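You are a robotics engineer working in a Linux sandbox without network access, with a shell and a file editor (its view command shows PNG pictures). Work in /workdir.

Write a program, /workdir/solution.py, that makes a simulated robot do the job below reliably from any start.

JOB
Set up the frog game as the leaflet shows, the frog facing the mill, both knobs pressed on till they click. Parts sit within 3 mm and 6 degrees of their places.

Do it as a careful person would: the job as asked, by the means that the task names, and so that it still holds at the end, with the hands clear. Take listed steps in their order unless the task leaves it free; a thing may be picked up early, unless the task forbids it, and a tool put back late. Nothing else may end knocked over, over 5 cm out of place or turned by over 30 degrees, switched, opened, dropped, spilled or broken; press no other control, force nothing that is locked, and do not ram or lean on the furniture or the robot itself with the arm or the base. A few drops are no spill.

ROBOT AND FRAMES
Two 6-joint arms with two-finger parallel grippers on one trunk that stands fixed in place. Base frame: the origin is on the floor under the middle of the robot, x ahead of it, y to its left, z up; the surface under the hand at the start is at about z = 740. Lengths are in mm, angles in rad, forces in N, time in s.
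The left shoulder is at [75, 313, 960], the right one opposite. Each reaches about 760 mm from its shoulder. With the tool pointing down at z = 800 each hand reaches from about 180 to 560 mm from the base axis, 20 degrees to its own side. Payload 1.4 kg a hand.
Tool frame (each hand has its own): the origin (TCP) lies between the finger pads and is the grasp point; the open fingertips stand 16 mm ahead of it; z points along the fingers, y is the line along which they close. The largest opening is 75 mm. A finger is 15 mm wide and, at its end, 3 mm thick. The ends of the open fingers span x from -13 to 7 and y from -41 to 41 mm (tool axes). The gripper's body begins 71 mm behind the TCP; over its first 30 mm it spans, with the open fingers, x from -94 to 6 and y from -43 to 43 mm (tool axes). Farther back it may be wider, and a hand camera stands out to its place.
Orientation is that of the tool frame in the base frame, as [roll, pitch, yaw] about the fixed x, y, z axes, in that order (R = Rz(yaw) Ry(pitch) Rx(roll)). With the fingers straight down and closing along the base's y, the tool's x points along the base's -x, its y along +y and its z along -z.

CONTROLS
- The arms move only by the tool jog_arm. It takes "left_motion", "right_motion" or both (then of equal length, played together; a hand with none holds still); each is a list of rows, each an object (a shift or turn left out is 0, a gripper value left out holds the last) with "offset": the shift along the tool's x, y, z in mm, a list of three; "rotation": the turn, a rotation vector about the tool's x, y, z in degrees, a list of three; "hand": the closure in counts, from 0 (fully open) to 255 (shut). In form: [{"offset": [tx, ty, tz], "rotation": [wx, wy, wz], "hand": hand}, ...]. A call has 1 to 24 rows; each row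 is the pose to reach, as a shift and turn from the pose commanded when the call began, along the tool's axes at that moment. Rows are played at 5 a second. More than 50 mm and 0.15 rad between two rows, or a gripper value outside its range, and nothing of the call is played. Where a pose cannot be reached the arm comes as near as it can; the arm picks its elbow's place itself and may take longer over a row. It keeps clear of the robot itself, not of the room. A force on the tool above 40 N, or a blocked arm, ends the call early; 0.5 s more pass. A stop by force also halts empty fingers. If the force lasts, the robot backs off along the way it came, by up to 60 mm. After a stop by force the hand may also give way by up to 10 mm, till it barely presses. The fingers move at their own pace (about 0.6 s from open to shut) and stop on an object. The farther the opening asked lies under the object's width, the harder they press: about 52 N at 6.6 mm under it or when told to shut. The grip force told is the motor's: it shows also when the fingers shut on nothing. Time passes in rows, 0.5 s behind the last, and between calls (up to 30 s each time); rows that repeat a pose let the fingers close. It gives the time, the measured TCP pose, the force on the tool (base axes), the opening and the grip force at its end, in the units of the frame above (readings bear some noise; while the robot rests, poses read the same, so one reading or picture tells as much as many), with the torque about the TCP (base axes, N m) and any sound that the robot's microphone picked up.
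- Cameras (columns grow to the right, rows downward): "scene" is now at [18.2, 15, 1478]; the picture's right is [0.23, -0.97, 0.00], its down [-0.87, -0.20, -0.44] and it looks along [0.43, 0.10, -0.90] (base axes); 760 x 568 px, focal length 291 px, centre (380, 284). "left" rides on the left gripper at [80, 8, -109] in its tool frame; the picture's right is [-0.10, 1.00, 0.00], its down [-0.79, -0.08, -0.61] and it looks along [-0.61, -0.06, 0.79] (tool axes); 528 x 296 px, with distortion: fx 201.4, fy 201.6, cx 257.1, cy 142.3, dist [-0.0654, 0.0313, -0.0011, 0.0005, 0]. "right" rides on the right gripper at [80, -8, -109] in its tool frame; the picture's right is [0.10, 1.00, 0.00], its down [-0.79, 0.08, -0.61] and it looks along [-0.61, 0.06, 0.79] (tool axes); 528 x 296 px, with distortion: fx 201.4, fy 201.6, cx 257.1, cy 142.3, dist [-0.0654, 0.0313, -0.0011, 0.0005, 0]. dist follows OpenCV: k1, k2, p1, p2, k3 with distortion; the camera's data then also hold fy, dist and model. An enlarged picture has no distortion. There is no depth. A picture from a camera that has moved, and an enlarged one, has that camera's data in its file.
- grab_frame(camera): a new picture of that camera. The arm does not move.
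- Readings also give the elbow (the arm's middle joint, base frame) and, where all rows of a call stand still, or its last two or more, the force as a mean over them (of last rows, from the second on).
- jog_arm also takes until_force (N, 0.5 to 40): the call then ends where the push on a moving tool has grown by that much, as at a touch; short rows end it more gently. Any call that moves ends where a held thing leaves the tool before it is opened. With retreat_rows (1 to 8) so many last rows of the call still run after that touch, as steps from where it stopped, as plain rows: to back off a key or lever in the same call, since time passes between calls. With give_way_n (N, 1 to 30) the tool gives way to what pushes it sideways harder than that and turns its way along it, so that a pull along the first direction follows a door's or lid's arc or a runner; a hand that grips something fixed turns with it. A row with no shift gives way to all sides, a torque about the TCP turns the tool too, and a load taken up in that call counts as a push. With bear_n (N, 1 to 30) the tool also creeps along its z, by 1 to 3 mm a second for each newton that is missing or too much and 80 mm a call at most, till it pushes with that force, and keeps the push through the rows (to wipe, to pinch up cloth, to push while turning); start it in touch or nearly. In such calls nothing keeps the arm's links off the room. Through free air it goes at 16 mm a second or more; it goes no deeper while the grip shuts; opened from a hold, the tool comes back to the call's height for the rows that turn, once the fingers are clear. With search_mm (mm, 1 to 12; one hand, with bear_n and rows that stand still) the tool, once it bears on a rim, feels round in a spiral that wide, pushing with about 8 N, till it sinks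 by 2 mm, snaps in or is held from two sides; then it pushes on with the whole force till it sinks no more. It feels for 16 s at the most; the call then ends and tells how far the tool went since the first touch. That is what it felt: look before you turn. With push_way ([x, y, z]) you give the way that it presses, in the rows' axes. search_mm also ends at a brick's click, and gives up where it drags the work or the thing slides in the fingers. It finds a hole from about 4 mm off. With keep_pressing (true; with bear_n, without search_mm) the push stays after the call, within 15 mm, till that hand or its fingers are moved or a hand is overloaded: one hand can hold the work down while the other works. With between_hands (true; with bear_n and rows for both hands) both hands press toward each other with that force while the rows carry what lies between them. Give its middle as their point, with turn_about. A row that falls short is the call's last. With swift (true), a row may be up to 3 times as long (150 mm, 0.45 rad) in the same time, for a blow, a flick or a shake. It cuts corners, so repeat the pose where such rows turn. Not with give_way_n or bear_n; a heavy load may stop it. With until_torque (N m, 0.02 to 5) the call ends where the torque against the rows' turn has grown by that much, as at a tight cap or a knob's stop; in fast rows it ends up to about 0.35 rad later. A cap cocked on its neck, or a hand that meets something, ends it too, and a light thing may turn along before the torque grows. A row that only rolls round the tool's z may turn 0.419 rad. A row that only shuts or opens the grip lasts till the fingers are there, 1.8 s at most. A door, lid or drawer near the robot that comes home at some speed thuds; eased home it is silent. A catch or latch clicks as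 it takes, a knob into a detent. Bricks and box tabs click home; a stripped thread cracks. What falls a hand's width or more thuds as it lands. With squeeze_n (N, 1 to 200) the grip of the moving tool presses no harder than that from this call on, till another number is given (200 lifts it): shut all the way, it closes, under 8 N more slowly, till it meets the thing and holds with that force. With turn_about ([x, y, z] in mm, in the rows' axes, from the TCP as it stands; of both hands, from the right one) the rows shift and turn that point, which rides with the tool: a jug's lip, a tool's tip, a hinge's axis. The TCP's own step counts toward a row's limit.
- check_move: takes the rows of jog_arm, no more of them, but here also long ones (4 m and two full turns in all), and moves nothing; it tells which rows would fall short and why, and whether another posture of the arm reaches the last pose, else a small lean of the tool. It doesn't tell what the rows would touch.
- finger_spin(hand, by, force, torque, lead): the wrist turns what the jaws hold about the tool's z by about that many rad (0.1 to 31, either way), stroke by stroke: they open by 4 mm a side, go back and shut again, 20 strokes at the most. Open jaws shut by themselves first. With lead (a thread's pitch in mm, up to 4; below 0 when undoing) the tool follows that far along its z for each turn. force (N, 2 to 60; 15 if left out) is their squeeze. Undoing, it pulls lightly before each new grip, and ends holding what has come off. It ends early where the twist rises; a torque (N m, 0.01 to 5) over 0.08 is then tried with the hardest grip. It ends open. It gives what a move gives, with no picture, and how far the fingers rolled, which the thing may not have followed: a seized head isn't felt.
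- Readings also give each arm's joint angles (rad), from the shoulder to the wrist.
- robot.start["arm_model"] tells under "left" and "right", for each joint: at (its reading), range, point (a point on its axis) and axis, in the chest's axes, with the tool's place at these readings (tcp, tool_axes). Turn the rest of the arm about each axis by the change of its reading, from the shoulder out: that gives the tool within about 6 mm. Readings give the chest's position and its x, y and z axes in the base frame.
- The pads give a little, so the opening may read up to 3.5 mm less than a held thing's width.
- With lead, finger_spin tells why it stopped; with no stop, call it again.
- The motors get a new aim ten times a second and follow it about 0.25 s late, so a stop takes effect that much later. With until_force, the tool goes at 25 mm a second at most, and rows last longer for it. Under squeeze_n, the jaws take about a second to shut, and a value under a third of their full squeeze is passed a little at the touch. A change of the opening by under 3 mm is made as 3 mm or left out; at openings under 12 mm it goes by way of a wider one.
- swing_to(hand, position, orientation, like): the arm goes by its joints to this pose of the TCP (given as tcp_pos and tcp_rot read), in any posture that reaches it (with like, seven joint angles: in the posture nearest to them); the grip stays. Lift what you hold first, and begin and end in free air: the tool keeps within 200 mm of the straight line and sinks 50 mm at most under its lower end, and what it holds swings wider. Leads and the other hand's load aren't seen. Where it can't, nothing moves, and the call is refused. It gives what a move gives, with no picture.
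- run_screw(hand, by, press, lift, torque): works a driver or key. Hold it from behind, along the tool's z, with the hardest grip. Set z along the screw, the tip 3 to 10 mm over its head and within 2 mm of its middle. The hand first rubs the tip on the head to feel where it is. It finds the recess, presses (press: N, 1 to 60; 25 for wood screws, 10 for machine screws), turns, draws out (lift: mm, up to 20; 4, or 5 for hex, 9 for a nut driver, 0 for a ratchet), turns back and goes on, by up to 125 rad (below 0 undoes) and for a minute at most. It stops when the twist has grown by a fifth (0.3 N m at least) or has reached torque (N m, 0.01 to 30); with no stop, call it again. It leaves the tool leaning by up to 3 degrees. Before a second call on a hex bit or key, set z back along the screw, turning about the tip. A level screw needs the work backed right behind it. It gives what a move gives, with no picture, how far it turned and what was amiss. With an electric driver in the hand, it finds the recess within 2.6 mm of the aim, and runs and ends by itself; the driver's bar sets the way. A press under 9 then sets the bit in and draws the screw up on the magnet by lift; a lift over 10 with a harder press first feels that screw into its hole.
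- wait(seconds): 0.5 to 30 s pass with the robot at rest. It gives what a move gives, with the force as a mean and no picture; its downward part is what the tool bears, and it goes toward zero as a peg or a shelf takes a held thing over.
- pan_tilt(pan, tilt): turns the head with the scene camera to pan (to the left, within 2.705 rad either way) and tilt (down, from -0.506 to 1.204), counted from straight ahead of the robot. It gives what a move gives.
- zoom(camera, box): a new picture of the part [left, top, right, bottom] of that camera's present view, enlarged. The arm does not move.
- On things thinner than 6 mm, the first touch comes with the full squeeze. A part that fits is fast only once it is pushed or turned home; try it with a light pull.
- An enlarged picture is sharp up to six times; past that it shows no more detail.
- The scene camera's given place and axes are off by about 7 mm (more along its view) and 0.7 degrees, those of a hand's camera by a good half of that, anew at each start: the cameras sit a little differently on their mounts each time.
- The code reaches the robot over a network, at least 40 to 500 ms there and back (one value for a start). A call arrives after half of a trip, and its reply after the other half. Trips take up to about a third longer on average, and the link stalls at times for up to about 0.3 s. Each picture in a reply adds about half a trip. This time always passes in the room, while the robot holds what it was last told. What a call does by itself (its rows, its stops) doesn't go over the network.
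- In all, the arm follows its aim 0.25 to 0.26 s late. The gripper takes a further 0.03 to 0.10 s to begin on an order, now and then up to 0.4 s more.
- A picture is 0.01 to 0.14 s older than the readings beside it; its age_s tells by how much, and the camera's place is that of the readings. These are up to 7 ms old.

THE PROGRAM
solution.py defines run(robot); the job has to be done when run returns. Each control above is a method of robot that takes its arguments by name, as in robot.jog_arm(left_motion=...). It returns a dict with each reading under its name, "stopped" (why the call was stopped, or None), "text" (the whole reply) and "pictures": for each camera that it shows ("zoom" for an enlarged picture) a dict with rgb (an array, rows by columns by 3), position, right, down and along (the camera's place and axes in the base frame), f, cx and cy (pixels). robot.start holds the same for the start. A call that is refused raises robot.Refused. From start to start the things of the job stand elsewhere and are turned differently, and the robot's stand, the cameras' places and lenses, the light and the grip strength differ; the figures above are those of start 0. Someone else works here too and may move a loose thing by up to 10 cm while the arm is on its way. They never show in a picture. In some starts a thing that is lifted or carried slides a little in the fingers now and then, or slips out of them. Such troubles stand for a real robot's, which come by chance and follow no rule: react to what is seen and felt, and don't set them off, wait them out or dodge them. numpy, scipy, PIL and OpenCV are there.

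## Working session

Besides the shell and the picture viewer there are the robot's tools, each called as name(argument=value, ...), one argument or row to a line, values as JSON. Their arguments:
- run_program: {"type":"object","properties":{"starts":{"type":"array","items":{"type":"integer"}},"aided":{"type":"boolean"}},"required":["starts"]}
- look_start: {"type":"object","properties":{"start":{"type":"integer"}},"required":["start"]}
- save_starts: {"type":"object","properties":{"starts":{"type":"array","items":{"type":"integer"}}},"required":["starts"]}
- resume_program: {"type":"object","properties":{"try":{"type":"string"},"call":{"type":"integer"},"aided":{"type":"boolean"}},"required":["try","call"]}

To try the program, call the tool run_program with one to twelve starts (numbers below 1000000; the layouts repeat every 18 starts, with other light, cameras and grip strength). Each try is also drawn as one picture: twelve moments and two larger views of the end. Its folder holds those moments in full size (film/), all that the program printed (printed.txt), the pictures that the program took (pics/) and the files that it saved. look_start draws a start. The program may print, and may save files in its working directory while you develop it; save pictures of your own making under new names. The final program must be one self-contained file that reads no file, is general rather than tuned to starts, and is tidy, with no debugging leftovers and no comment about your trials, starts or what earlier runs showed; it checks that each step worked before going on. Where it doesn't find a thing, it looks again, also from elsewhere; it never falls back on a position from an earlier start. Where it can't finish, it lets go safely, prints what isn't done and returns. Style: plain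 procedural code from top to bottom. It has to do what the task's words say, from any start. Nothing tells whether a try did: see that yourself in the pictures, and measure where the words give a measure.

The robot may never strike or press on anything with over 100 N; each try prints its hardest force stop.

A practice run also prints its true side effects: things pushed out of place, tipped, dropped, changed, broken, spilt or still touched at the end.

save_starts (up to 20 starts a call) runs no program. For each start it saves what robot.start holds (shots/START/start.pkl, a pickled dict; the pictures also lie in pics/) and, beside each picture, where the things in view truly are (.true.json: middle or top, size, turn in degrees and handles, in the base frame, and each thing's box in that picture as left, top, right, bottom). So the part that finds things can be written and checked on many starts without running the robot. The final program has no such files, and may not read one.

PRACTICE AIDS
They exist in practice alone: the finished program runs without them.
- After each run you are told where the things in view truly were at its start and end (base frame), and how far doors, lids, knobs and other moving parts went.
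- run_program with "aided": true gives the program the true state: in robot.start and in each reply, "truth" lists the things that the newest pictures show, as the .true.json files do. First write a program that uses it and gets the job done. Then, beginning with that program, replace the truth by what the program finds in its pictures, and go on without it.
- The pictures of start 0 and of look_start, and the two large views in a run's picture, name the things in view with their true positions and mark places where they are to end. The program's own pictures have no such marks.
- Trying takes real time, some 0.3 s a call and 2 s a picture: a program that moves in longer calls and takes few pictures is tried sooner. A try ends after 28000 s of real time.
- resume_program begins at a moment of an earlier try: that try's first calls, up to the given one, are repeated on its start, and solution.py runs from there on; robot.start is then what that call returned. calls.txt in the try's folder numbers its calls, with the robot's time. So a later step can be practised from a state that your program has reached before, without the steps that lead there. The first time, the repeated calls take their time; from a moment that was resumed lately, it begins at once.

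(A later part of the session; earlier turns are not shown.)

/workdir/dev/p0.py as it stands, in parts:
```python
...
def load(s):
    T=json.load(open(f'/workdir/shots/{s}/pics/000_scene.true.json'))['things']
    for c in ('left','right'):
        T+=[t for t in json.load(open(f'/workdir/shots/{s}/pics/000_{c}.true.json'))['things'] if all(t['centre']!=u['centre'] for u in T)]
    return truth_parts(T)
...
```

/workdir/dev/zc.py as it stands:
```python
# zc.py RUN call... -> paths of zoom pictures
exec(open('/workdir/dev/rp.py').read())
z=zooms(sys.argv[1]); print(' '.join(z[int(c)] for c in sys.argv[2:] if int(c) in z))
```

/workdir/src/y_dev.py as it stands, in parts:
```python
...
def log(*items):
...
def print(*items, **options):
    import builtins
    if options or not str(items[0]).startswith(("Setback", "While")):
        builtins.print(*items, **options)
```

```bash
cd /workdir; cat > dev/ev.sh <<'E'
# ev.sh RUN lo hi [extra pattern] : main events
grep -E "STEP|SETBACK|CHAOS|confirm|PLAN|grasp|DONE|DRAW|lost|HEARD|MISTAKEN|mouths|drawn|pressed${4:+|$4}" /workdir/runs/$1/log.txt | awk -v a=$2 -v b=$3 '$1>=a && $1<=b' | sed 's/  */ /g; s/\[ /[/g; s/ \]/]/g; s/\. / /g; s/(\([a-z ]*\) \([0-9.]*\))/\2/g; s/the arm stopped: stopped in//; s/; the commanded.*//; s/ at \[[^]]*\]//; s/(the readings.*//' | cut -c1-170
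E
sh dev/ev.sh 020_start9 60 560 "hold|fit"
```

```text
60 fit come_to wheel 0.00 0 ((r 0.00 150)) [0 0 0 0 0 0.] [38.1 49.5 0.4]
60 SETBACK the wheel is no longer where it was seen 
66 confirm scene upright wheel 111.78 [301.6 -239.8 753.4] -152.25 (0.67 0.67 0.43) [1.3 -1 0.4]
66 STEP pull 2
101 STEP frog 1
102 fit look_closer frog 0.75 0 ((s 0.75 150)) [-0 0 -0 -0 0 0.] [2.6 0.8 -0.4]
102 PLAN frog right 2.28 True 39 [-11.8 0 40.3] [5.3 0 -8.5] (61 61)
105 fit come_to frog 0.75 0 ((r 0.75 150)) [-0.1 -3.6 -0.2 -0 -0.1 -0.4] [2.5 -1.4 -0.6]
107 fit come_to frog 0.70 0 ((r 0.70 150)) [-0.8 2.9 -0.7 -0.1 -0.1 0.2] [1.6 1.5 -1.3]
109 grasp 38.00 39
112 fit measure_hold frog 0.79 0 ((r 0.72 150) (s 0.86 150)) [-0.9 -0 1.4 -0.4 -0.3 0.] [2.7 1.3 0.9]
112 hold [-0 -0.2 -1.7 0.3 -0.3 -0.2]
113 CHAOS drop frog 7 [539 -89.9 812.4]
116 SETBACK CHAOS: the held thing left the tool 
121 STEP search 1
141 confirm right upright frog 36.42 [447.7 635.7 740.] -180.00 (0.26 0.30 0.25) [-135.9 723.8 14.5]
142 confirm right lying frog 41.16 [410.7 647.9 769.2] 90.49 (0.40 0.37 0.31 0.37 0.26 0.44 0.53 0.20) [-151.7 715.7 11.]
143 confirm right lying frog 13.09 [538.6 613.6 765.2] -60.00 (0.00 0.00 0.00 0.00 0.00 0.00 0.00 0.00) [-65.9 730 10.7]
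144 confirm right leaning frog 44.26 [415.5 636.5 774.9] 129.04 (0.34 0.10 0.41 0.36 0.41 0.27 0.49 0.21 0.44 0.53 0.22 0.15) [-144.4 740.6 12.2]
145 confirm right leaning frog 12.70 [364.3 688.6 762.8] -156.60 (0.43 0.32 0.39 0.43) [-206.5 749.3 9.7]
146 confirm right leaning frog 12.54 [533.1 613.8 776.] 2.59 (0.00 0.00 0.00 0.00 0.00 0.00 0.00 0.00 0.00 0.00 0.00 0.00) [-60.9 734 14.8]
166 confirm right lying frog 47.39 [596.7 588.2 763.1] 89.78 (0.25 0.23 0.27 0.37 0.42 0.39 0.35 0.58) [12.2 643.8 8.2]
171 fit look_closer frog 0.00 0 ((s 0.00 150)) [0 0 0 0 0 0.] [12.2 643.8 8.2]
171 lost frog 0.00 1.00
171 STEP search 2
177 confirm scene leaning frog 17.39 [270.8 648.7 783.] -110.74 (0.39 0.21 0.20 0.13 0.30 0.18 0.25 0.36 0.29 0.20) [-288.2 750.8 30.6]
178 confirm scene leaning frog 13.83 [675.4 657.5 752.] 15.00 (0.00 0.00 0.00 0.00 0.00 0.00 0.00 0.00 0.00 0.00 0.00 0.00) [83 744.5 26.5]
210 confirm right upright frog 25.35 [608.2 600.7 739.7] -1.42 (0.29) [15.6 688.9 14.2]
211 confirm right lying frog 34.31 [583.2 580.8 761.2] -136.29 (0.39 0.34 0.27 0.26 0.27 0.37 0.38 0.29) [9.7 697.7 9.2]
212 confirm right lying frog 33.40 [472.9 567.1 764.5] -133.84 (0.25 0.28 0.25 0.25 0.37 0.39 0.31) [-102.2 685.1 10.3]
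213 confirm right lying frog 18.22 [444.2 654.1 765.2] 0.00 (0.22 0.19) [-176.5 742.2 10.7]
214 confirm right leaning frog 38.57 [491.1 683.5 764.1] -6.16 (0.23 0.39 0.34 0.41 0.30 0.24 0.34 0.32 0.33 0.31 0.34 0.36) [-105 740.2 10.9]
215 confirm right leaning frog 39.71 [398.7 686.4 762.7] -154.66 (0.28 0.22 0.38 0.42 0.27 0.36 0.41 0.38 0.36 0.40) [-171.2 748.1 11.3]
216 confirm right leaning frog 37.25 [626.1 616.3 780.7] -3.90 (0.32 0.32 0.32 0.33 0.39 0.26 0.42 0.53 0.44 0.42 0.60 0.29) [35.8 736.2 15.]
221 fit look_closer frog 0.05 0 ((s 0.05 150)) [0 0 0 0 0 0.] [35.8 736.2 15.]
221 lost frog 0.21 1.00
221 STEP search 3
226 confirm left upright frog 220.23 [589.8 -61.2 739.9] -89.39 (0.24 0.30 0.21) [1.8 31.4 14.4]
227 confirm left lying frog 261.29 [568.8 -107.9 768.9] 153.89 (0.24 0.37 0.40 0.20 0.31 0.27 0.30 0.37) [-1.9 6.9 3.1]
228 confirm left leaning frog 248.83 [556.9 -77.9 792.] -120.30 (0.64 0.26 0.37 0.28 0.27 0.35 0.32 0.34 0.25 0.21 0.24 0.28) [-7.3 20.9 14.1]
233 fit look_closer frog 0.77 1 ((s 0.81 150)) [-3.1 -18.1 -0.1 0.1 -0.1 0.7] [-10.5 3.1 14.1]
233 STEP frog 2
234 fit look_closer frog 0.81 0 ((s 0.81 150)) [-0 0.4 -0 0.1 0 0.3] [-10.6 3.7 14.1]
234 PLAN frog right 2.99 False 39 [-2.3 0 20.1] [3.7 0 9.3] (61 61)
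237 fit come_to frog 0.87 1 ((r 0.91 150)) [7.5 -6.2 -8.4 -0.5 -0.7 -1.1] [-2.7 -3.1 5.9]
237 SETBACK the frog is no longer where it was seen 
240 STEP search 4
245 confirm left upright frog 23.77 [690.4 659.9 740.] 150.00 (0.20 0.29 0.15) [106.1 745.7 14.5]
246 confirm left lying frog 25.50 [690.4 659.9 740.] 150.00 (0.16 0.19 0.28 0.22 0.11 0.13 0.11 0.19) [106.1 745.7 14.5]
247 confirm left leaning frog 28.14 [688.2 644.8 748.7] 136.65 (0.08 0.31 0.03 0.12 0.18 0.28 0.00 0.24 0.36 0.18 0.00 0.17) [99.1 729.4 23.3]
253 confirm left upright frog 505.63 [592 -67.1 740.] -15.00 (0.24 0.24 0.27) [-0.6 22.2 14.5]
254 confirm left lying frog 523.62 [564.6 -97.2 781.2] -135.94 (0.35 0.43 0.23 0.21 0.24 0.31 0.20 0.28) [-2.1 4.5 2.5]
255 confirm left leaning frog 489.49 [559.9 -89.7 787.1] -120.01 (0.22 0.27 0.22 0.63 0.38 0.25 0.29 0.08 0.25 0.27 0.60 0.28) [-4.5 9.4 9.3]
259 STEP frog 3
264 fit look_closer frog 0.70 1 ((s 0.80 150) (r 0.69 150)) [5.8 -7.8 -9.3 0.4 0.2 0.6] [1.1 2.1 -0.1]
266 fit look_closer frog 0.75 0 ((s 0.82 150) (r 0.69 150)) [-0 -0.1 -0 -0 -0 0.] [1.1 2 -0.1]
269 STEP frog 4
270 fit look_closer frog 0.82 0 ((s 0.82 150)) [-0.6 -0 -0 -0 -0 0.1] [0.5 2.1 -0.1]
270 DRAW frog [565.1 -97.5 777.7] [36.8 -15.6 0.] [5.3 2 -8.3]
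273 fit come_to frog 0.95 0 ((r 0.95 104)) [1.7 -2.7 0 -0.4 -0.3 -0.9] [2.6 -1.2 0.]
275 fit come_to frog 0.69 0 ((r 0.69 109)) [-1.6 1.9 0 -0.1 0.1 0.2] [0.9 0.8 -0.]
278 pressed [-2.8 -0.4 -4.4]
279 drawn [-1.5 -8 -7.5]
285 confirm scene upright frog 77.79 [593.6 -85.5 740.] -15.00 (0.22 0.22 0.23) [-8.9 13.8 14.5]
286 confirm scene lying frog 83.98 [578.6 -113.1 781.] -153.55 (0.20 0.25 0.23 0.29 0.23 0.53 0.25 0.17) [2.4 -1.9 2.4]
286 STEP search 5
288 confirm scene leaning frog 81.45 [571.3 -111.4 791.2] -155.32 (0.22 0.20 0.21 0.24 0.52 0.27 0.20 0.15 0.17 0.15 0.28 0.32) [-7.1 -0.4 10.4]
293 confirm scene upright frog 79.23 [596.6 -83.4 740.] -15.00 (0.30 0.21 0.23) [-5.9 15.8 14.5]
294 confirm scene lying frog 86.69 [578.6 -113.1 781.] -153.47 (0.21 0.26 0.24 0.22 0.30 0.54 0.25 0.18) [2.3 -2 2.4]
295 confirm scene leaning frog 82.73 [570.7 -111.2 792.] -155.69 (0.18 0.24 0.27 0.22 0.28 0.52 0.24 0.16 0.17 0.15 0.34 0.20) [-7.9 -0 11.2]
300 confirm left upright frog 543.33 [584.1 -84.3 740.] -105.00 (0.29 0.26 0.16) [-12.9 18.2 14.5]
301 confirm left lying frog 543.33 [580.2 -116.5 778.9] -137.44 (0.35 0.42 0.35 0.23 0.36 0.19 0.22 0.26) [-1.2 3 2.5]
302 confirm left leaning frog 512.30 [574.9 -109.9 789.5] -155.45 (0.33 0.33 0.68 0.24 0.25 0.27 0.36 0.32 0.25 0.18 0.26 0.18) [-8 8.4 10.7]
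306 STEP frog 5
311 fit look_closer frog 0.61 1 ((r 0.65 150) (s 0.00 0)) [2.7 -5.3 -8.3 -0.1 -0.3 0.7] [-5.4 3.2 2.4]
313 fit look_closer frog 0.65 0 ((r 0.65 150) (s 0.00 0)) [0.5 -0.4 -0.2 0 -0.1 0.] [-4.9 2.8 2.3]
314 PLAN frog right 14.59 False 39 [-1.1 0 19.9] [2.8 0 9.6] (51 61)
317 fit come_to frog 0.63 0 ((r 0.63 138)) [5.7 -4.6 -0.8 0.3 0.2 -2.2] [1.6 -2.3 1.5]
319 fit come_to frog 0.63 0 ((r 0.63 150)) [-0.6 2.6 -0.6 0.2 0.2 0.3] [0.9 0.4 0.9]
322 grasp 43.00 39
325 fit measure_hold frog 0.64 0 ((s 0.76 150) (r 0.52 150)) [-0.1 -0.7 -1.9 1 1.1 3.6] [1.5 2.1 1.4]
325 hold [1.1 -1.1 1.3 -2.7 1.5 -2.5]
329 fit measure_hold frog 0.63 0 ((r 0.54 150) (s 0.78 89)) [-1.6 -1.3 0.8 0.1 -0.2 0.] [2.9 1.4 1.]
329 hold [-2.1 -0.1 0.4 -0 0.2 0.]
338 DONE frog False False
341 confirm scene upright frog 114.83 [340.9 -529.2 740.] -75.00 (0.29 0.24 0.20) [-12.5 4.3 14.5]
342 confirm scene lying frog 114.83 [340.9 -529.2 740.] -75.00 (0.28 0.23 0.17 0.19 0.16 0.21 0.23 0.13) [-12.5 4.3 14.5]
342 STEP search 6
344 confirm scene leaning frog 112.79 [345.9 -485.6 797.1] 23.52 (0.20 0.20 0.19 0.17 0.24 0.22 0.35 0.25 0.31 0.17 0.20 0.19) [-5.6 15.5 21.9]
348 confirm left leaning frog 64.42 [735.7 662.1 752.] 150.00 (0.00) [387.4 1188.9 26.5]
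350 confirm scene upright frog 113.40 [340.8 -528.4 740.] -75.00 (0.28 0.22 0.19) [-12.5 5.1 14.5]
351 confirm scene lying frog 113.40 [340.8 -528.4 740.] -75.00 (0.28 0.22 0.16 0.25 0.16 0.22 0.19 0.18) [-12.5 5.1 14.5]
352 confirm scene leaning frog 110.24 [345.8 -486 798.6] 26.61 (0.19 0.25 0.17 0.14 0.23 0.38 0.24 0.29 0.23 0.15 0.20 0.18) [-5.5 16 22.2]
353 confirm scene leaning frog 25.21 [665.8 662.6 752.] 45.00 (0.00 0.00 0.00 0.00 0.00 0.00 0.00) [310.4 1188.5 26.5]
354 confirm scene leaning frog 21.58 [283.5 665.3 757.4] 67.88 (0.39 0.24 0.14 0.24 0.37 0.36 0.26 0.22 0.07 0.22 0.19) [-71.3 1188.6 31.5]
360 confirm scene upright frog 113.41 [340.8 -528.5 740.] -75.00 (0.28 0.21 0.19) [-12.6 4.9 14.5]
361 confirm scene lying frog 113.41 [340.8 -528.5 740.] -75.00 (0.29 0.27 0.17 0.21 0.16 0.19 0.21 0.22) [-12.6 4.9 14.5]
362 confirm scene leaning frog 112.09 [346.2 -485.4 796.9] 23.20 (0.20 0.21 0.20 0.15 0.23 0.33 0.24 0.22 0.19 0.32 0.17 0.16) [-5.5 15.7 21.9]
368 confirm right upright frog 352.94 [354.6 -540 739.9] -13.91 (0.32 0.38 0.27) [-1.9 -9.9 14.4]
369 confirm right lying frog 379.93 [358.1 -517.9 764.1] -41.95 (0.29 0.30 0.31 0.30 0.29 0.29 0.20 0.19) [-19 -10 2.8]
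370 confirm right leaning frog 347.12 [356.5 -514.3 765.7] 153.44 (0.25 0.39 0.37 0.35 0.27 0.18 0.23 0.24 0.24 0.30 0.30 0.25) [-14.2 -10.5 -2.1]
381 confirm scene upright frog 114.38 [340.9 -528.4 740.] -75.00 (0.30 0.20 0.20) [-12.4 5 14.5]
382 confirm scene lying frog 114.38 [340.9 -528.4 740.] -75.00 (0.28 0.25 0.18 0.15 0.20 0.21 0.24 0.21) [-12.4 5 14.5]
383 confirm scene leaning frog 111.87 [345.6 -485.2 797.4] 24.17 (0.19 0.24 0.18 0.18 0.25 0.22 0.35 0.24 0.32 0.20 0.16 0.20) [-5.7 16.1 22.]
388 confirm scene upright frog 115.56 [341 -528.1 740.] -75.00 (0.28 0.20 0.20) [-12.4 5.4 14.5]
389 confirm scene lying frog 115.56 [343.7 -529.2 740.1] -73.53 (0.30 0.25 0.17 0.20 0.18 0.20 0.24 0.22) [-10.8 4.3 14.5]
390 confirm scene leaning frog 112.59 [346.1 -489.7 796.] 80.68 (0.19 0.21 0.19 0.16 0.21 0.20 0.23 0.23 0.32 0.21 0.13 0.15) [-12.5 16.1 15.9]
396 confirm scene upright frog 153.69 [334 -539 740.] -75.00 (0.30 0.29 0.29) [-19.4 -5.5 14.5]
397 confirm scene lying frog 153.69 [367.5 -506.2 780.6] 32.80 (0.30 0.48 0.39 0.37 0.44 0.27 0.21 0.33) [1.1 1.3 2.5]
398 confirm scene leaning frog 151.04 [341.2 -551 773.8] 43.42 (0.44 0.43 0.55 0.24 0.32 0.42 0.28 0.33 0.29 0.40 0.31 0.57) [-36.3 -1.2 18.2]
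402 fit look_closer frog 0.15 0 ((s 0.15 150)) [0 0 0 0 0 0.] [-36.3 -1.2 18.2]
402 lost frog 0.49 1.00
403 confirm scene upright frog 116.19 [341.9 -530.4 740.] -60.00 (0.23 0.20 0.28) [-12.5 2.6 14.5]
404 confirm scene lying frog 116.19 [322.2 -499.2 765.2] 120.00 (0.23 0.25 0.16 0.16 0.20 0.23 0.27 0.12) [-13.6 1.7 10.7]
404 STEP search 7
406 confirm scene leaning frog 113.74 [344.8 -484.9 798.3] 25.50 (0.20 0.22 0.18 0.16 0.23 0.31 0.22 0.22 0.19 0.29 0.19 0.15) [-5.6 16.7 22.5]
411 confirm scene upright frog 112.41 [343.2 -529.2 740.] -72.41 (0.31 0.20 0.17) [-10.4 4.3 14.5]
412 confirm scene lying frog 112.41 [341 -528.2 740.] -75.00 (0.27 0.25 0.21 0.15 0.19 0.17 0.24 0.19) [-12.3 5.3 14.5]
413 confirm scene leaning frog 111.38 [352.2 -488.7 800.4] 34.43 (0.20 0.21 0.20 0.17 0.22 0.33 0.18 0.33 0.24 0.21 0.19 0.19) [-0.1 17.4 19.]
418 confirm scene upright frog 114.30 [340.9 -528.3 740.] -75.00 (0.28 0.23 0.21) [-12.4 5.1 14.5]
419 confirm scene lying frog 114.30 [340.9 -528.3 740.] -75.00 (0.29 0.24 0.19 0.19 0.16 0.20 0.24 0.19) [-12.4 5.1 14.5]
420 confirm scene leaning frog 111.63 [346.6 -485.5 796.6] 22.57 (0.18 0.21 0.16 0.17 0.23 0.24 0.33 0.24 0.32 0.19 0.21 0.18) [-5.7 15.7 21.4]
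425 confirm right upright frog 62.15 [353.1 -532.6 740.] -135.00 (0.26) [4.2 -0.3 14.5]
426 confirm right lying frog 62.15 [369.3 -505.2 779.8] 35.87 (0.29 0.20 0.14 0.20 0.31 0.46 0.12) [2.9 1.5 2.5]
427 confirm right leaning frog 25.26 [357.3 -530.3 752.] -135.00 (0.27 0.22 0.16 0.19 0.26) [8.4 2 26.5]
429 confirm scene upright frog 47.73 [353.7 -515.9 740.1] -90.86 (0.30 0.28 0.31) [1.7 17.7 14.6]
430 confirm scene lying frog 47.73 [356 -485.2 766.7] 98.21 (0.33 0.31 0.30 0.48 0.37 0.00 0.31 0.32) [-0.3 11.4 10.8]
431 confirm scene leaning frog 47.53 [337.2 -466.4 792.6] 115.60 (0.34 0.52 0.55 0.23 0.32 0.00 0.30 0.00 0.28 0.21 0.00 0.00) [-12.7 30.5 40.6]
432 confirm scene leaning frog 10.88 [235.7 640.3 760.4] -133.85 (0.47 0.14) [-89.4 1183.8 14.3]
442 confirm scene upright frog 116.18 [340.8 -528.5 740.] -75.00 (0.29 0.24 0.20) [-12.4 4.9 14.5]
443 confirm scene lying frog 116.18 [340.8 -528.5 740.] -75.00 (0.28 0.25 0.18 0.15 0.18 0.21 0.19 0.23) [-12.4 4.9 14.5]
444 confirm scene leaning frog 114.81 [346.6 -486.5 795.8] 23.90 (0.20 0.23 0.16 0.16 0.24 0.22 0.32 0.19 0.29 0.16 0.18 0.17) [-4.6 14.6 20.7]
449 confirm scene upright frog 112.76 [340.8 -528.5 740.] -75.00 (0.29 0.18 0.22) [-12.4 4.9 14.5]
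450 confirm scene lying frog 112.76 [340.8 -528.5 740.] -75.00 (0.28 0.23 0.18 0.26 0.17 0.19 0.19 0.20) [-12.4 4.9 14.5]
451 confirm scene leaning frog 113.32 [330.8 -485.7 776.] 27.41 (0.18 0.20 0.16 0.17 0.24 0.29 0.28 0.29 0.22 0.20 0.16 0.17) [-10.3 12.7 14.8]
456 confirm right lying frog 14.76 [319.9 -553.7 764.] 102.41 (0.18) [0.4 -21.9 2.8]
458 confirm scene upright frog 113.79 [340.6 -529 740.] -75.00 (0.28 0.20 0.17) [-12.7 4.4 14.5]
459 confirm scene lying frog 113.79 [340.6 -529 740.] -75.00 (0.28 0.23 0.18 0.20 0.13 0.20 0.24 0.23) [-12.7 4.4 14.5]
460 confirm scene leaning frog 112.21 [335.1 -520.2 752.] -75.00 (0.23 0.18 0.16 0.17 0.21 0.27 0.18 0.23 0.22 0.19 0.14 0.32) [-18.1 13.3 26.5]
466 confirm scene upright frog 161.81 [329.6 -538 740.] -85.89 (0.34 0.29 0.23) [-22.9 -4.4 14.5]
467 confirm scene lying frog 161.81 [356.9 -574.1 778.7] -56.71 (0.36 0.41 0.22 0.15 0.34 0.15 0.38 0.61) [-10.8 -22.3 2.8]
471 fit look_closer frog 0.16 0 ((s 0.16 150)) [0 0 0 0 0 0.] [-10.8 -22.3 2.8]
471 lost frog 0.60 1.00
472 confirm scene upright frog 113.52 [340.8 -529 740.] -75.00 (0.29 0.20 0.20) [-12.4 4.4 14.5]
473 confirm scene lying frog 113.52 [340.8 -529 740.] -75.00 (0.29 0.26 0.17 0.24 0.18 0.18 0.22 0.21) [-12.4 4.4 14.5]
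473 STEP search 8
475 confirm scene leaning frog 110.79 [345.2 -488.3 796.8] 91.76 (0.21 0.22 0.16 0.17 0.24 0.18 0.22 0.20 0.20 0.16 0.30 0.18) [-13.7 17.8 16.5]
480 confirm scene upright frog 112.70 [341.2 -528.3 740.] -75.00 (0.29 0.24 0.20) [-12.2 5.1 14.5]
481 confirm scene lying frog 112.70 [341.2 -528.3 740.] -75.00 (0.28 0.26 0.18 0.20 0.17 0.20 0.22 0.20) [-12.2 5.1 14.5]
482 confirm scene leaning frog 113.00 [353.8 -491.2 797.1] 36.33 (0.26 0.18 0.18 0.19 0.19 0.25 0.33 0.23 0.32 0.12 0.19 0.19) [1.6 15.4 15.2]
487 confirm scene upright frog 113.08 [341.7 -530.9 740.] -60.00 (0.27 0.20 0.28) [-12.8 2.1 14.5]
488 confirm scene lying frog 113.08 [341.7 -530.9 740.] -60.00 (0.26 0.25 0.16 0.17 0.20 0.24 0.20 0.28) [-12.8 2.1 14.5]
489 confirm scene leaning frog 111.35 [351.5 -488.5 799.4] 33.23 (0.21 0.26 0.20 0.15 0.25 0.21 0.23 0.34 0.22 0.33 0.18 0.15) [-0.6 16.4 19.3]
490 confirm scene leaning frog 12.36 [249.3 667.6 787.5] -108.99 (0.16 0.31 0.23 0.25) [-71.6 1188 25.5]
496 confirm scene upright frog 114.53 [339.7 -529.9 740.] -60.00 (0.23 0.19 0.25) [-14.7 3.1 14.5]
497 confirm scene lying frog 114.53 [369.9 -508.9 781.6] 41.42 (0.24 0.25 0.21 0.16 0.36 0.23 0.27 0.20) [0.5 2 2.5]
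498 confirm scene leaning frog 108.02 [364.1 -500.6 786.5] 30.40 (0.27 0.23 0.19 0.22 0.27 0.69 0.17 0.26 0.20 0.32 0.22 0.07) [-0.9 6.2 8.1]
501 STEP frog 6
507 fit look_closer frog 0.70 1 ((r 0.77 150) (s 0.71 150)) [2.8 -5.6 -7.9 0.1 -0.3 0.2] [2.1 0.6 0.1]
509 fit look_closer frog 0.74 0 ((s 0.72 150) (r 0.77 150)) [-0 -0 -0 -0.1 0.1 0.] [2 0.6 0.1]
510 PLAN frog right 8.38 False 39 [-8.3 0 23.6] [6.2 -0 7.9] (51 61)
513 fit come_to frog 0.63 0 ((r 0.63 150)) [-0.8 0.7 0.3 0.2 -0.2 0.2] [1.4 1.3 0.3]
515 fit come_to frog 0.59 0 ((r 0.59 150)) [1.3 -0 0.5 0.2 -0.4 -0.7] [2.6 1.5 0.6]
518 grasp 43.20 39
518 SETBACK the fingers did not get the frog as planned 
523 STEP frog 7
530 fit look_closer frog 0.75 0 ((r 0.75 150) (s 0.75 150)) [-0.2 -1.7 -0.7 0 0.3 0.] [2.3 -0.2 0.]
532 fit look_closer frog 0.74 0 ((r 0.74 150) (s 0.74 150)) [0.1 0.1 0 -0.2 -0.2 -0.1] [2.4 -0.2 0.1]
533 PLAN frog right 8.87 False 39 [-6.5 0 21.9] [7.2 0 6.9] (51 61)
536 fit come_to frog 0.84 0 ((r 0.84 150)) [0.2 1 -0.2 -0 0 0.1] [2.6 0.8 -0.1]
538 fit come_to frog 0.80 0 ((r 0.80 150)) [0.6 -0.1 -0 -0 -0 0.2] [3.3 0.6 -0.1]
542 grasp 41.50 39
545 fit measure_hold frog 0.75 0 ((s 0.64 150) (r 0.86 146)) [-0.8 -0.4 0 0.9 -0 -0.1] [3.8 0.8 -0.1]
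545 hold [-0.8 -0.3 -0.2 0.6 0.6 0.3]
547 SETBACK  row 24 (right hand): the held thing left the tool
553 confirm scene upright frog 206.53 [345.6 -477.2 740.] -105.00 (0.29 0.30 0.28) [-2.5 19.2 14.5]
554 confirm scene lying frog 206.53 [332.6 -509.9 778.3] -144.65 (0.31 0.45 0.21 0.43 0.37 0.27 0.27 0.26) [2.5 2.3 2.6]
554 STEP search 9
556 confirm scene leaning frog 200.19 [327.5 -498.9 796.] -161.81 (0.32 0.64 0.27 0.38 0.29 0.58 0.21 0.20 0.31 0.30 0.27 0.27) [-4.1 11.6 17.3]
558 STEP frog 8
560 STEP mill 1
```

```bash
cd /workdir; cat dev/slips.py | head -30; ls runs/019_start26 | grep -v -E "^fit_|^state_" | head; grep -E "^(802|803|804|805|806) " runs/019_start26/calls.txt | cut -c1-200; grep -E "^80[2-6] " runs/019_start26/log.txt | cut -c1-330
```

```text
import sys,re,glob
import numpy as np
for d in sys.argv[1:]:
  for f in sorted(glob.glob('/workdir/runs/%s*/log.txt'%d)):
    out=[];n=0
    for l in open(f):
        m=re.match(r'(\d+) hold ([a-z ]+) [\(\d].*?\[(.*?)\]',l)
        if m:
            n+=1; v=np.array(m[3].split(),float)
            if np.linalg.norm(v[3:])>3.2 or np.linalg.norm(v[:3])>4: out.append('%s %s %s'%(m[1],m[2],' '.join('%.0f'%x for x in v)))
        if 'SETBACK' in l and 'left the tool' in l: out.append(l.split()[0]+' DROP')
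    print(f.split('/')[-2],n,' | '.join(out))
calls.txt
film
film.png
log.txt
pics
printed.txt
records.pkl
solution.py
802 983.2 s jog_arm
803 985.1 s jog_arm
804 985.2 s zoom
805 985.5 s zoom
806 988.4 s jog_arm
802 grasp 25.60 27
805 fit measure_hold knob 0.79 0 ((s 0.00 0) (r 0.79 68)) [-1.9 -0.1 -1.3 -0.6  3.2  0.6] [ 1.7 -0.9  2.3]
805 hold [ 2.3 -0.1 -0.2  0.1  3.2 -0.8]
806 TEXT stopped in row 7 (right hand): the held thing left the tool; the commanded pose is now the measured one
806 HEARD thud
```

```bash
cd /workdir; cat src/c_vis.py | sed -n 1,125p
```

```text
# ---------------------------------------------------------------- pictures and fitting

def view_of(picture, gains=1.0):
    axes = np.column_stack([picture["right"], picture["down"], picture["along"]])
    left, _, right = np.linalg.svd(axes)
    rgb = cv2.GaussianBlur(np.asarray(picture["rgb"], np.float32) * np.float32(gains / 255), (0, 0), 0.7)
    return {"rgb": rgb, "pose": pose(picture["position"], left @ right), "f": picture["f"],
            "centre": np.array([picture["cx"], picture["cy"]]) - 0.5, "size": np.array(rgb.shape[1::-1]), "maps": {}}


def project(view, points):
    local = (np.asarray(points, float) - view["pose"][:3, 3]) @ view["pose"][:3, :3]
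    depth = np.maximum(local[..., 2:], 1.0)
    return view["centre"] + view["f"] * local[..., :2] / depth, local[..., 2]


def in_picture(view, points, margin=3):
    pixels, depth = project(view, points)
    return (depth > 15) & (pixels > margin).all(axis=-1) & (pixels < view["size"] - 1 - margin).all(axis=-1)


def on_level(view, pixels, height):
    """Where the rays through these pixels meet a level plane."""
    flat = (np.asarray(pixels, float) - view["centre"]) / view["f"]
    rays = np.concatenate([flat, np.ones(flat.shape[:-1] + (1,))], axis=-1) @ view["pose"][:3, :3].T
    eye = view["pose"][:3, 3]
    return eye + rays * (height - eye[2]) / np.minimum(rays[..., 2:], -1e-3)


def sample(image, pixels):
    grid = np.asarray(pixels, np.float32).reshape(-1, pixels.shape[-2], 2)
    values = cv2.remap(image, grid, None, cv2.INTER_LINEAR, borderMode=cv2.BORDER_REPLICATE)
    return values.reshape(pixels.shape[:-1] + image.shape[2:])


def ramp(value, low, high):
    return np.clip((value - low) / (high - low), 0, 1)


def likeness(view, colour):
    """How much each pixel looks like a colour, from 0 to 1."""
    if colour not in view["maps"]:
        r, g, b = np.moveaxis(view["rgb"], 2, 0)
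        top = np.maximum(np.maximum(r, g), b) + 0.04
        if colour == "red":
            value = ramp((r - np.maximum(g, b)) / top, 0.25, 0.5) * ramp(np.abs(g - b) / top, 0.24, 0.14)
        elif colour == "green":
            value = ramp((g - np.maximum(r, b)) / top, 0.06, 0.2)
        elif colour == "blue":
            value = ramp((b - r) / top, 0.25, 0.5) * ramp((b - g) / top, 0.08, 0.2)
        elif colour == "yellow":
            value = ramp((g - b) / top, 0.33, 0.52) * ramp(g / (r + 0.02), 0.62, 0.74) * ramp((r - g) / top, -0.1, -0.02)
        elif colour == "brown":
            # Lit from above it is nearly as pale as the board and the rack, so that tint counts only away from them.
            away = 1 - cv2.dilate(silhouette(view, furniture()), np.ones((9, 9), np.uint8))
            value = ramp((r - b) / top + 0.08 * away, 0.25, 0.45) * ramp((r - g) / top + 0.06 * away, 0.1, 0.2) * ramp((g - b) / top, 0.03, 0.12)
        elif colour == "pale":
            value = ramp((r - b) / top, 0.03, 0.13) * ramp(r, 0.3, 0.75)
        else:
            value = ramp(top, 0.42, 0.16)
        view["maps"][colour] = value.astype(np.float32)
    return view["maps"][colour]


def silhouette(view, bodies, corner=(0, 0), size=None):
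    """The pixels that the bodies cover, in a window of the picture or in all of it."""
    mask = np.zeros((view["size"] if size is None else size)[::-1], np.uint8)
    for shape, frame in bodies:
        for piece in shape["pieces"]:
            pixels, depth = project(view, apply(frame, piece))
            if (depth > 15).sum() > 2:
                outline = np.clip(pixels[depth > 15] - corner, -5000, 5000)
                cv2.fillConvexPoly(mask, cv2.convexHull((outline * 16).astype(np.int32)), 1, shift=4)
    return mask


def seen_edges(view, bodies, index, others, most=400):
    """One body's visible edge samples: points, outward normals in the picture, and whether each is on the outline."""
    shape, frame = bodies[index]
    edges, eye = shape["edges"], view["pose"][:3, 3]
    sight = unit(apply(inverse(frame), eye) - edges[:, :3])
    one, two = np.sum(edges[:, 6:9] * sight, axis=1), np.sum(edges[:, 9:] * sight, axis=1)
    sharp = np.sum(edges[:, 6:9] * edges[:, 9:], axis=1) < (-1 if shape["smooth"] else 0.75)
    outline = one * two < 0
    if shape is BOARD:
        keep, outline = one > 0.05, np.ones(len(edges), bool)
    else:
        keep = outline | (sharp & (np.minimum(one, two) > 0.08))
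    points = apply(frame, edges[:, :3])
    keep = np.flatnonzero(keep & in_picture(view, points))
    keep = keep[::1 + len(keep) // (2 * most)]
    points, edges, outline = points[keep], edges[keep], outline[keep]
    pixels, depth = project(view, points)
    along = project(view, points + 0.1 * edges[:, 3:6] @ frame[:3, :3].T)[0] - pixels
    normals = unit(along[:, ::-1] * [1, -1])
    outward = edges[:, 9:] if shape is BOARD else edges[:, 6:9] + edges[:, 9:]
    normals *= np.sign(np.sum(normals * (project(view, points + 0.1 * outward @ frame[:3, :3].T)[0] - pixels), axis=1))[:, None]
    keep = np.linalg.norm(along, axis=1) * depth / view["f"] > 0.025
    keep &= ~hidden(points, eye, others, shrink=-0.7)
    keep &= ~hidden(points, eye, bodies)
    if shape is not BOARD:
        beyond = points + (normals @ view["pose"][:3, :2].T) * 0.8
        outline &= ~hidden(beyond + unit(beyond - eye) * 300, eye, [(shape, frame)])
    keep = np.flatnonzero(keep)
    keep = keep[np.linspace(0, len(keep) - 1, min(most, len(keep))).astype(int)]
    return points[keep], normals[keep], outline[keep]


def pixel_rates(view, points, pivot):
    """How the points' pixels change with a twist about the pivot: (points, 2, 6)."""
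    axes = view["pose"][:3, :3]
    local = (points - view["pose"][:3, 3]) @ axes
    shift = view["f"] / local[:, 2, None, None] * (axes.T[None, :2] - local[:, :2, None] / local[:, 2, None, None] * axes[:, 2])
    return np.concatenate([shift, np.cross((points - pivot)[:, None], shift)], axis=2)


def slope_maps(view, colour, blur):
    """Per pixel at this blur: the slope of the colour's likeness, and how edges run (twice their normal's angle)."""
    key = (colour, blur)
    if key not in view["maps"]:
        if "runs" not in view["maps"]:
            level = view["rgb"].mean(axis=2) + 0.12
            dx, dy = (cv2.Sobel(view["rgb"], -1, *order, scale=1 / 8) / level[..., None] for order in ((1, 0), (0, 1)))
            runs = np.dstack([np.sum(dx * dx - dy * dy, axis=2), np.sum(2 * dx * dy, axis=2)])
            view["maps"]["runs"] = runs / (np.linalg.norm(runs, axis=2, keepdims=True) + 0.006)
```

```bash
cd /workdir; cat > dev/drops2.py <<'E'
import glob,re,pickle,numpy as np
for d,name,k in [('018_start9','side panel',676),('018_start9','side panel',692),('019_start17','tall post',314),('019_start21','short post',461),('019_start21','back panel',571),('019_start26','knob',806),('019_start30','short post',452),('019_start34','bridge',283)]:
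    d='/workdir/runs/'+d
    sts=sorted((int(p.split('_')[-1][:-4]),p) for p in glob.glob(d+'/state_*.pkl'))
    b=[p for n,p in sts if n<k][-1]; s=pickle.load(open(b,'rb'))
    before=[p['pose'][:3,3].round() for p in s['parts'] if p['name']==name and p['place'] is None and p['pose'] is not None]
    after=[re.sub(r' +',' ',l)[:90] for l in open(d+'/log.txt') if l.split()[0].isdigit() and int(l.split()[0])>k and 'confirm' in l and name in l][:2]
    print(d[-11:],name,before,after)
E
python dev/drops2.py; sed -n '125,222p' src/c_vis.py
```

```text
/018_start9 side panel [array([529., 262., 745.])] ['682 confirm scene upright side panel 344.10 [521.1 261.9 744.9] 0.30 ((side 0.93) (side 0.', '699 confirm scene upright side panel 337.80 [514.2 261.4 744.9] 0.29 ((side 0.93) (side 0.']
/018_start9 side panel [] ['699 confirm scene upright side panel 337.80 [514.2 261.4 744.9] 0.29 ((side 0.93) (side 0.']
019_start17 tall post [array([697., 360., 740.]), array([653., 402., 740.])] ['321 confirm scene upright tall post 119.09 [550.1 383.7 740.1] -110.63 ((tall 0.35) (tall ', '322 confirm scene upright tall post 52.39 [557.7 336.4 740.1] -176.21 ((tall 0.31) (tall 0']
019_start21 short post [array([306., 256., 740.]), array([495., 344., 740.])] ['468 confirm scene upright short post 63.75 [334.4 312.4 740. ] -120.00 ((short 0.23) (shor', '469 confirm scene lying short post 99.38 [339.1 292.7 752. ] -149.82 ((short 0.78) (short ']
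019_start21 back panel [array([541., 297., 745.])] ['578 confirm scene upright back panel 796.70 [529.7 297.2 744.9] -91.03 ((back 0.95) (back ']
019_start26 knob [array([ 506., -310.,  740.]), array([ 434., -469.,  740.])] []
019_start30 short post [array([348., 266., 740.]), array([420., 344., 740.])] ['459 confirm scene upright short post 14.98 [317.1 259.5 740. ] -180.00 ((short 0.15)) [-16', '460 confirm scene lying short post 46.94 [357.2 246.4 752.4] 168.91 ((short 0.86) (short 0']
019_start34 bridge [array([ 768., -283.,  740.])] ['290 confirm scene upright bridge 32.06 [ 608.8 -356. 740. ] -122.30 ((bridg 0.36) (bridg 0', '291 confirm scene lying bridge 126.95 [ 662.2 -351.2 748.4] 26.51 ((bridg 0.87) (bridg 0.5']
            view["maps"]["runs"] = runs / (np.linalg.norm(runs, axis=2, keepdims=True) + 0.006)
        soft = cv2.GaussianBlur(likeness(view, colour), (0, 0), blur)
        slope = np.dstack([cv2.Sobel(soft, -1, *order, scale=-2.5 * blur / 8) for order in ((1, 0), (0, 1))])
        view["maps"][key] = np.dstack([slope, cv2.GaussianBlur(view["maps"]["runs"], (0, 0), blur) * (0.3 + 0.12 * blur)])
    return view["maps"][key]


def rough_fit(view, bodies, others, spread, pivot):
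    """Annealed random search for the twist that lays the bodies' edges on the picture's edges."""
    dice = np.random.default_rng(1)
    terms = []
    for index, (shape, _) in enumerate(bodies):
        points, normals, outline = seen_edges(view, bodies, index, others, 160)
        if len(points) > 3:
            doubled = np.c_[normals[:, 0] ** 2 - normals[:, 1] ** 2, 2 * normals[:, 0] * normals[:, 1]]
            terms.append((shape["colour"], points, np.c_[normals * outline[:, None], doubled].astype(np.float32)))
    if not terms:
        return np.zeros(6)
    rates = (pixel_rates(view, np.vstack([term[1] for term in terms]), pivot) @ spread).reshape(-1, 6)
    leverage = rates.T @ rates / len(rates)
    trials = dice.normal(size=(1500, 6)) * dice.uniform(0.2, 1.3, (1500, 1))
    for blur in [blur for blur in (12.0, 8.0, 5.0, 3.0, 2.0) if blur < np.sqrt(2 * np.trace(leverage)) / 2.2] + [1.3]:
        for step in (1.0, 0.45):
            trials = np.clip(trials, -3, 3)
            twists = trials @ spread.T
            rotations = Rotation.from_rotvec(twists[:, 3:]).as_matrix()
            score = 0
            for colour, points, directions in terms:
                moved = (points - pivot) @ rotations.transpose(0, 2, 1) + (pivot + twists[:, None, :3])
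                score = score + np.einsum("tpk,pk->t", sample(slope_maps(view, colour, blur), project(view, moved)[0]), directions)
            best = trials[np.argsort(0.004 * np.sum(trials ** 2, axis=1) - 2 * score / len(rates))[:25]]
            # New trials scatter widely in the directions that hardly move the pixels.
            scatter = np.linalg.cholesky(np.linalg.inv(leverage / (0.5 * step * blur) ** 2 + 4 * np.eye(6)))
            trials = np.vstack([best, np.repeat(best, 16, axis=0) + dice.normal(size=(400, 6)) @ scatter.T])
    return spread @ best[0]


def edge_offsets(view, shape, pixels, normals, outline, reach):
    """Along each normal, the three strongest edges: their offsets in pixels and their strengths."""
    steps = np.arange(-reach - 1, reach + 1.01, 0.5)
    line = pixels[:, None] + steps[:, None] * normals[:, None]
    along = (normals[:, ::-1] * [1, -1])[:, None]
    colours = sum(sample(view["rgb"], line + k * along) for k in (-1.5, 0, 1.5)) / 3
    change = colours[:, 2:] - colours[:, :-2]
    size = np.linalg.norm(change, axis=2)
    contrast = size / (colours[:, 1:-1].mean(axis=2) + 0.12)
    strength = contrast ** 2 / (contrast ** 2 + 0.06 ** 2)
    like = likeness(view, shape["colour"])
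    fall = sample(like, line - 2 * normals[:, None]) - sample(like, line + 2 * normals[:, None])
    strength *= np.where(outline[:, None], np.clip(0.45 + 1.2 * fall[:, 1:-1], 0.05, 1), 0.7)
    before, here, after = size[:, :-2], size[:, 1:-1], size[:, 2:]
    strength = strength[:, 1:-1] * ((here > before) & (here >= after))
    offsets = steps[2:-2] + 0.25 * np.clip((before - after) / np.minimum(before + after - 2 * here, -1e-9), -1, 1)
    order = np.argsort(-strength, axis=1)[:, :3]
    return np.take_along_axis(offsets, order, 1), np.take_along_axis(strength, order, 1)


def fit(view, bodies, others, spread, pivot):
    """Moves the bodies together till their edges, where the others do not hide them, lie on those of the view.

    spread (6 x 6) turns unit noise into the twists about the pivot that are to be expected.
    Returns the twist, its covariance, the share of edge samples that found their edge, and how many were in sight.
    """
    twist = rough_fit(view, bodies, others, spread, pivot)
    prior = np.linalg.inv(spread @ spread.T)
    for reach, widths in ((5, (2.5, 1.8, 1.3)), (3, (1.2, 0.9, 0.7)), (3, (0.7, 0.6, 0.6))):
        moved = [(shape, motion(twist, pivot) @ frame) for shape, frame in bodies]
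        rates, offsets, strengths, weights = [], [], [], []
        for index, (shape, _) in enumerate(moved):
            points, normals, outline = seen_edges(view, moved, index, others)
            if len(points):
                found = edge_offsets(view, shape, project(view, points)[0], normals, outline, reach)
                rates.append(np.einsum("pk,pkj->pj", normals, pixel_rates(view, points, pivot + twist[:3])))
                offsets.append(found[0])
                strengths.append(found[1])
                weights.append(np.full(len(points), min(1.0, 60 / len(points))))
        if sum(map(len, rates)) < 12:
            return np.zeros(6), spread @ spread.T, 0.0, 0
        rates, offsets, strengths, weights = map(np.concatenate, (rates, offsets, strengths, weights))
        change = np.zeros(6)
        for width in np.repeat(widths, 2):
            misses = offsets - (rates @ change)[:, None]
            belief = strengths * np.exp(-0.5 * (misses / width) ** 2)
            belief /= belief.sum(axis=1, keepdims=True) + 0.12
            weight = weights / min(width, 1.0) ** 2
            knowledge = prior + rates.T @ (rates * (weight * belief.sum(axis=1))[:, None])
            change = np.linalg.solve(knowledge, rates.T @ (weight * np.sum(belief * offsets, axis=1)) - prior @ twist)
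        twist = np.r_[twist[:3] + change[:3], turn_vector(turn(change[3:]) @ turn(twist[3:]))]
    misses = offsets - (rates @ change)[:, None]
    share = np.mean(np.max(np.minimum(2.5 * strengths, 1) * np.exp(-0.5 * (misses / 0.9) ** 2), axis=1))
    return twist, np.linalg.inv(knowledge), share, len(rates)


def spread_of(shift, degrees, frame=None):
    """Expected shifts and turns along a frame's axes (those of the base if there is none)."""
    axes = np.eye(3) if frame is None else frame[:3, :3]
    return np.kron(np.eye(2), axes) * np.r_[np.ones(3) * shift, np.ones(3) * np.radians(degrees)]
```

```bash
cd /workdir; cat dev/mont.py | head -12; python dev/mont.py dev/m.png 3 420 $(python dev/zc.py 020_start9 227 286 341 369 506 554); sh dev/ev.sh 020_start11 90 135 | cut -c1-120
```

```text
import sys
from PIL import Image
out=sys.argv[1]; cols=int(sys.argv[2]); w=int(sys.argv[3]); fs=sys.argv[4:]
ims=[Image.open(f).convert('RGB') for f in fs]
ims=[i.resize((w,int(i.height*w/i.width)),Image.LANCZOS) for i in ims]
rows=[ims[i:i+cols] for i in range(0,len(ims),cols)]
W=Image.new('RGB',(cols*w,sum(max(i.height for i in r) for r in rows)))
y=0
for r in rows:
    for k,i in enumerate(r): W.paste(i,(k*w,y))
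    y+=max(i.height for i in r)
W.save(out)
90 lost wheel 0.19 1.00
90 STEP search 2
115 confirm left upright wheel 44.77 [173.7 48.2 753.4] -99.14 (0.23 0.23 0.66) [1.6 3.3 -0.6]
120 lost wheel 0.20 1.00
120 STEP search 3
129 confirm left upright wheel 247.03 [173.1 47.1 753.3] -99.84 (0.80 0.80 0.30) [1 2.2 -0.7]
134 lost wheel 0.19 1.00
134 STEP search 4
```

View /workdir/dev/m.png

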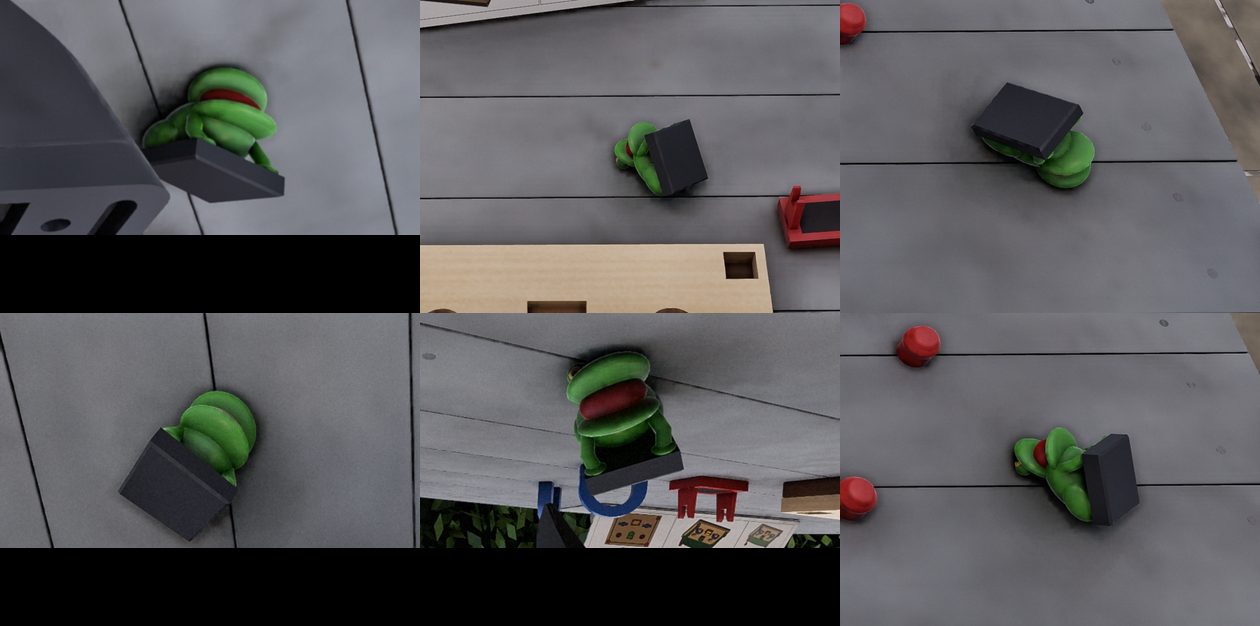

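```bash
cd /workdir; sh dev/ev.sh 020_start11 40 90 "ASIDE|follow" | cut -c1-130; sh dev/ev.sh 020_start11 135 720 | grep -v -E "confirm|search|lost wheel" | cut -c1-110 | head -40
```

```text
54 follow board [552.1 -18.1 774.] -0.42 0.92
55 STEP pull 1
55 ASIDE wheel [350 510 753.5]
62 grasp 25.40 27
66 CHAOS drop wheel 8 [427.9 -5 897.8]
67 HEARD thud
69 SETBACK CHAOS: the held thing left the tool 
74 follow board [552.1 -18.1 774.] -0.43 0.92
75 STEP search 1
85 confirm left upright wheel 122.82 [173.9 46.7 753.3] -99.44 (0.60 0.65 0.32) [1.8 1.7 -0.7]
88 follow board [552.1 -18.1 774.] -0.42 0.92
90 lost wheel 0.19 1.00
90 STEP search 2
240 STEP pull 2
282 STEP frog 1
283 PLAN frog right 1.79 True 39 [-11.6 0 40.7] [4.4 0 -9.] (61 61)
292 grasp 38.50 39
296 CHAOS drop frog 8 [506 -81 816.3]
299 SETBACK CHAOS: the held thing left the tool 
306 STEP frog 2
306 SETBACK no frog is to be seen 
310 STEP frog 3
310 SETBACK no frog is to be seen 
314 STEP frog 4
314 SETBACK no frog is to be seen 
318 STEP frog 5
318 SETBACK no frog is to be seen 
322 STEP frog 6
322 SETBACK no frog is to be seen 
326 STEP frog 7
326 SETBACK no frog is to be seen 
330 STEP frog 8
334 STEP mill 1
335 PLAN mill right 4.14 True 60 [-2.5 0 31.7] [1.4 0 -9.9] (75.00 75.00)
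343 grasp 59.40 60
346 SETBACK the right arm has no free way 
359 STEP mill 2
360 PLAN mill right 4.81 True 19 [0 24.5 35.7] [-0 1.4 -9.9] (41 41)
368 grasp 19.30 19
371 SETBACK the right arm has no free way 
384 STEP mill 3
385 PLAN mill right 5.28 True 19 [0 23.2 34.3] [-0 5.3 -8.5] (41 41)
391 grasp 19.40 19
394 SETBACK the right arm has no free way 
406 STEP mill 4
407 PLAN mill right 5.60 True 60 [-0.8 0 32.4] [-2.8 0 -9.6] (75.00 75.00)
415 grasp 59.40 60
418 SETBACK the right arm has no free way 
431 STEP mill 5
432 PLAN mill right 5.56 True 60 [-2.5 0 31.7] [1.4 0 -9.9] (75.00 75.00)
439 grasp 59.40 60
442 SETBACK the right arm has no free way 
455 STEP mill 6
```

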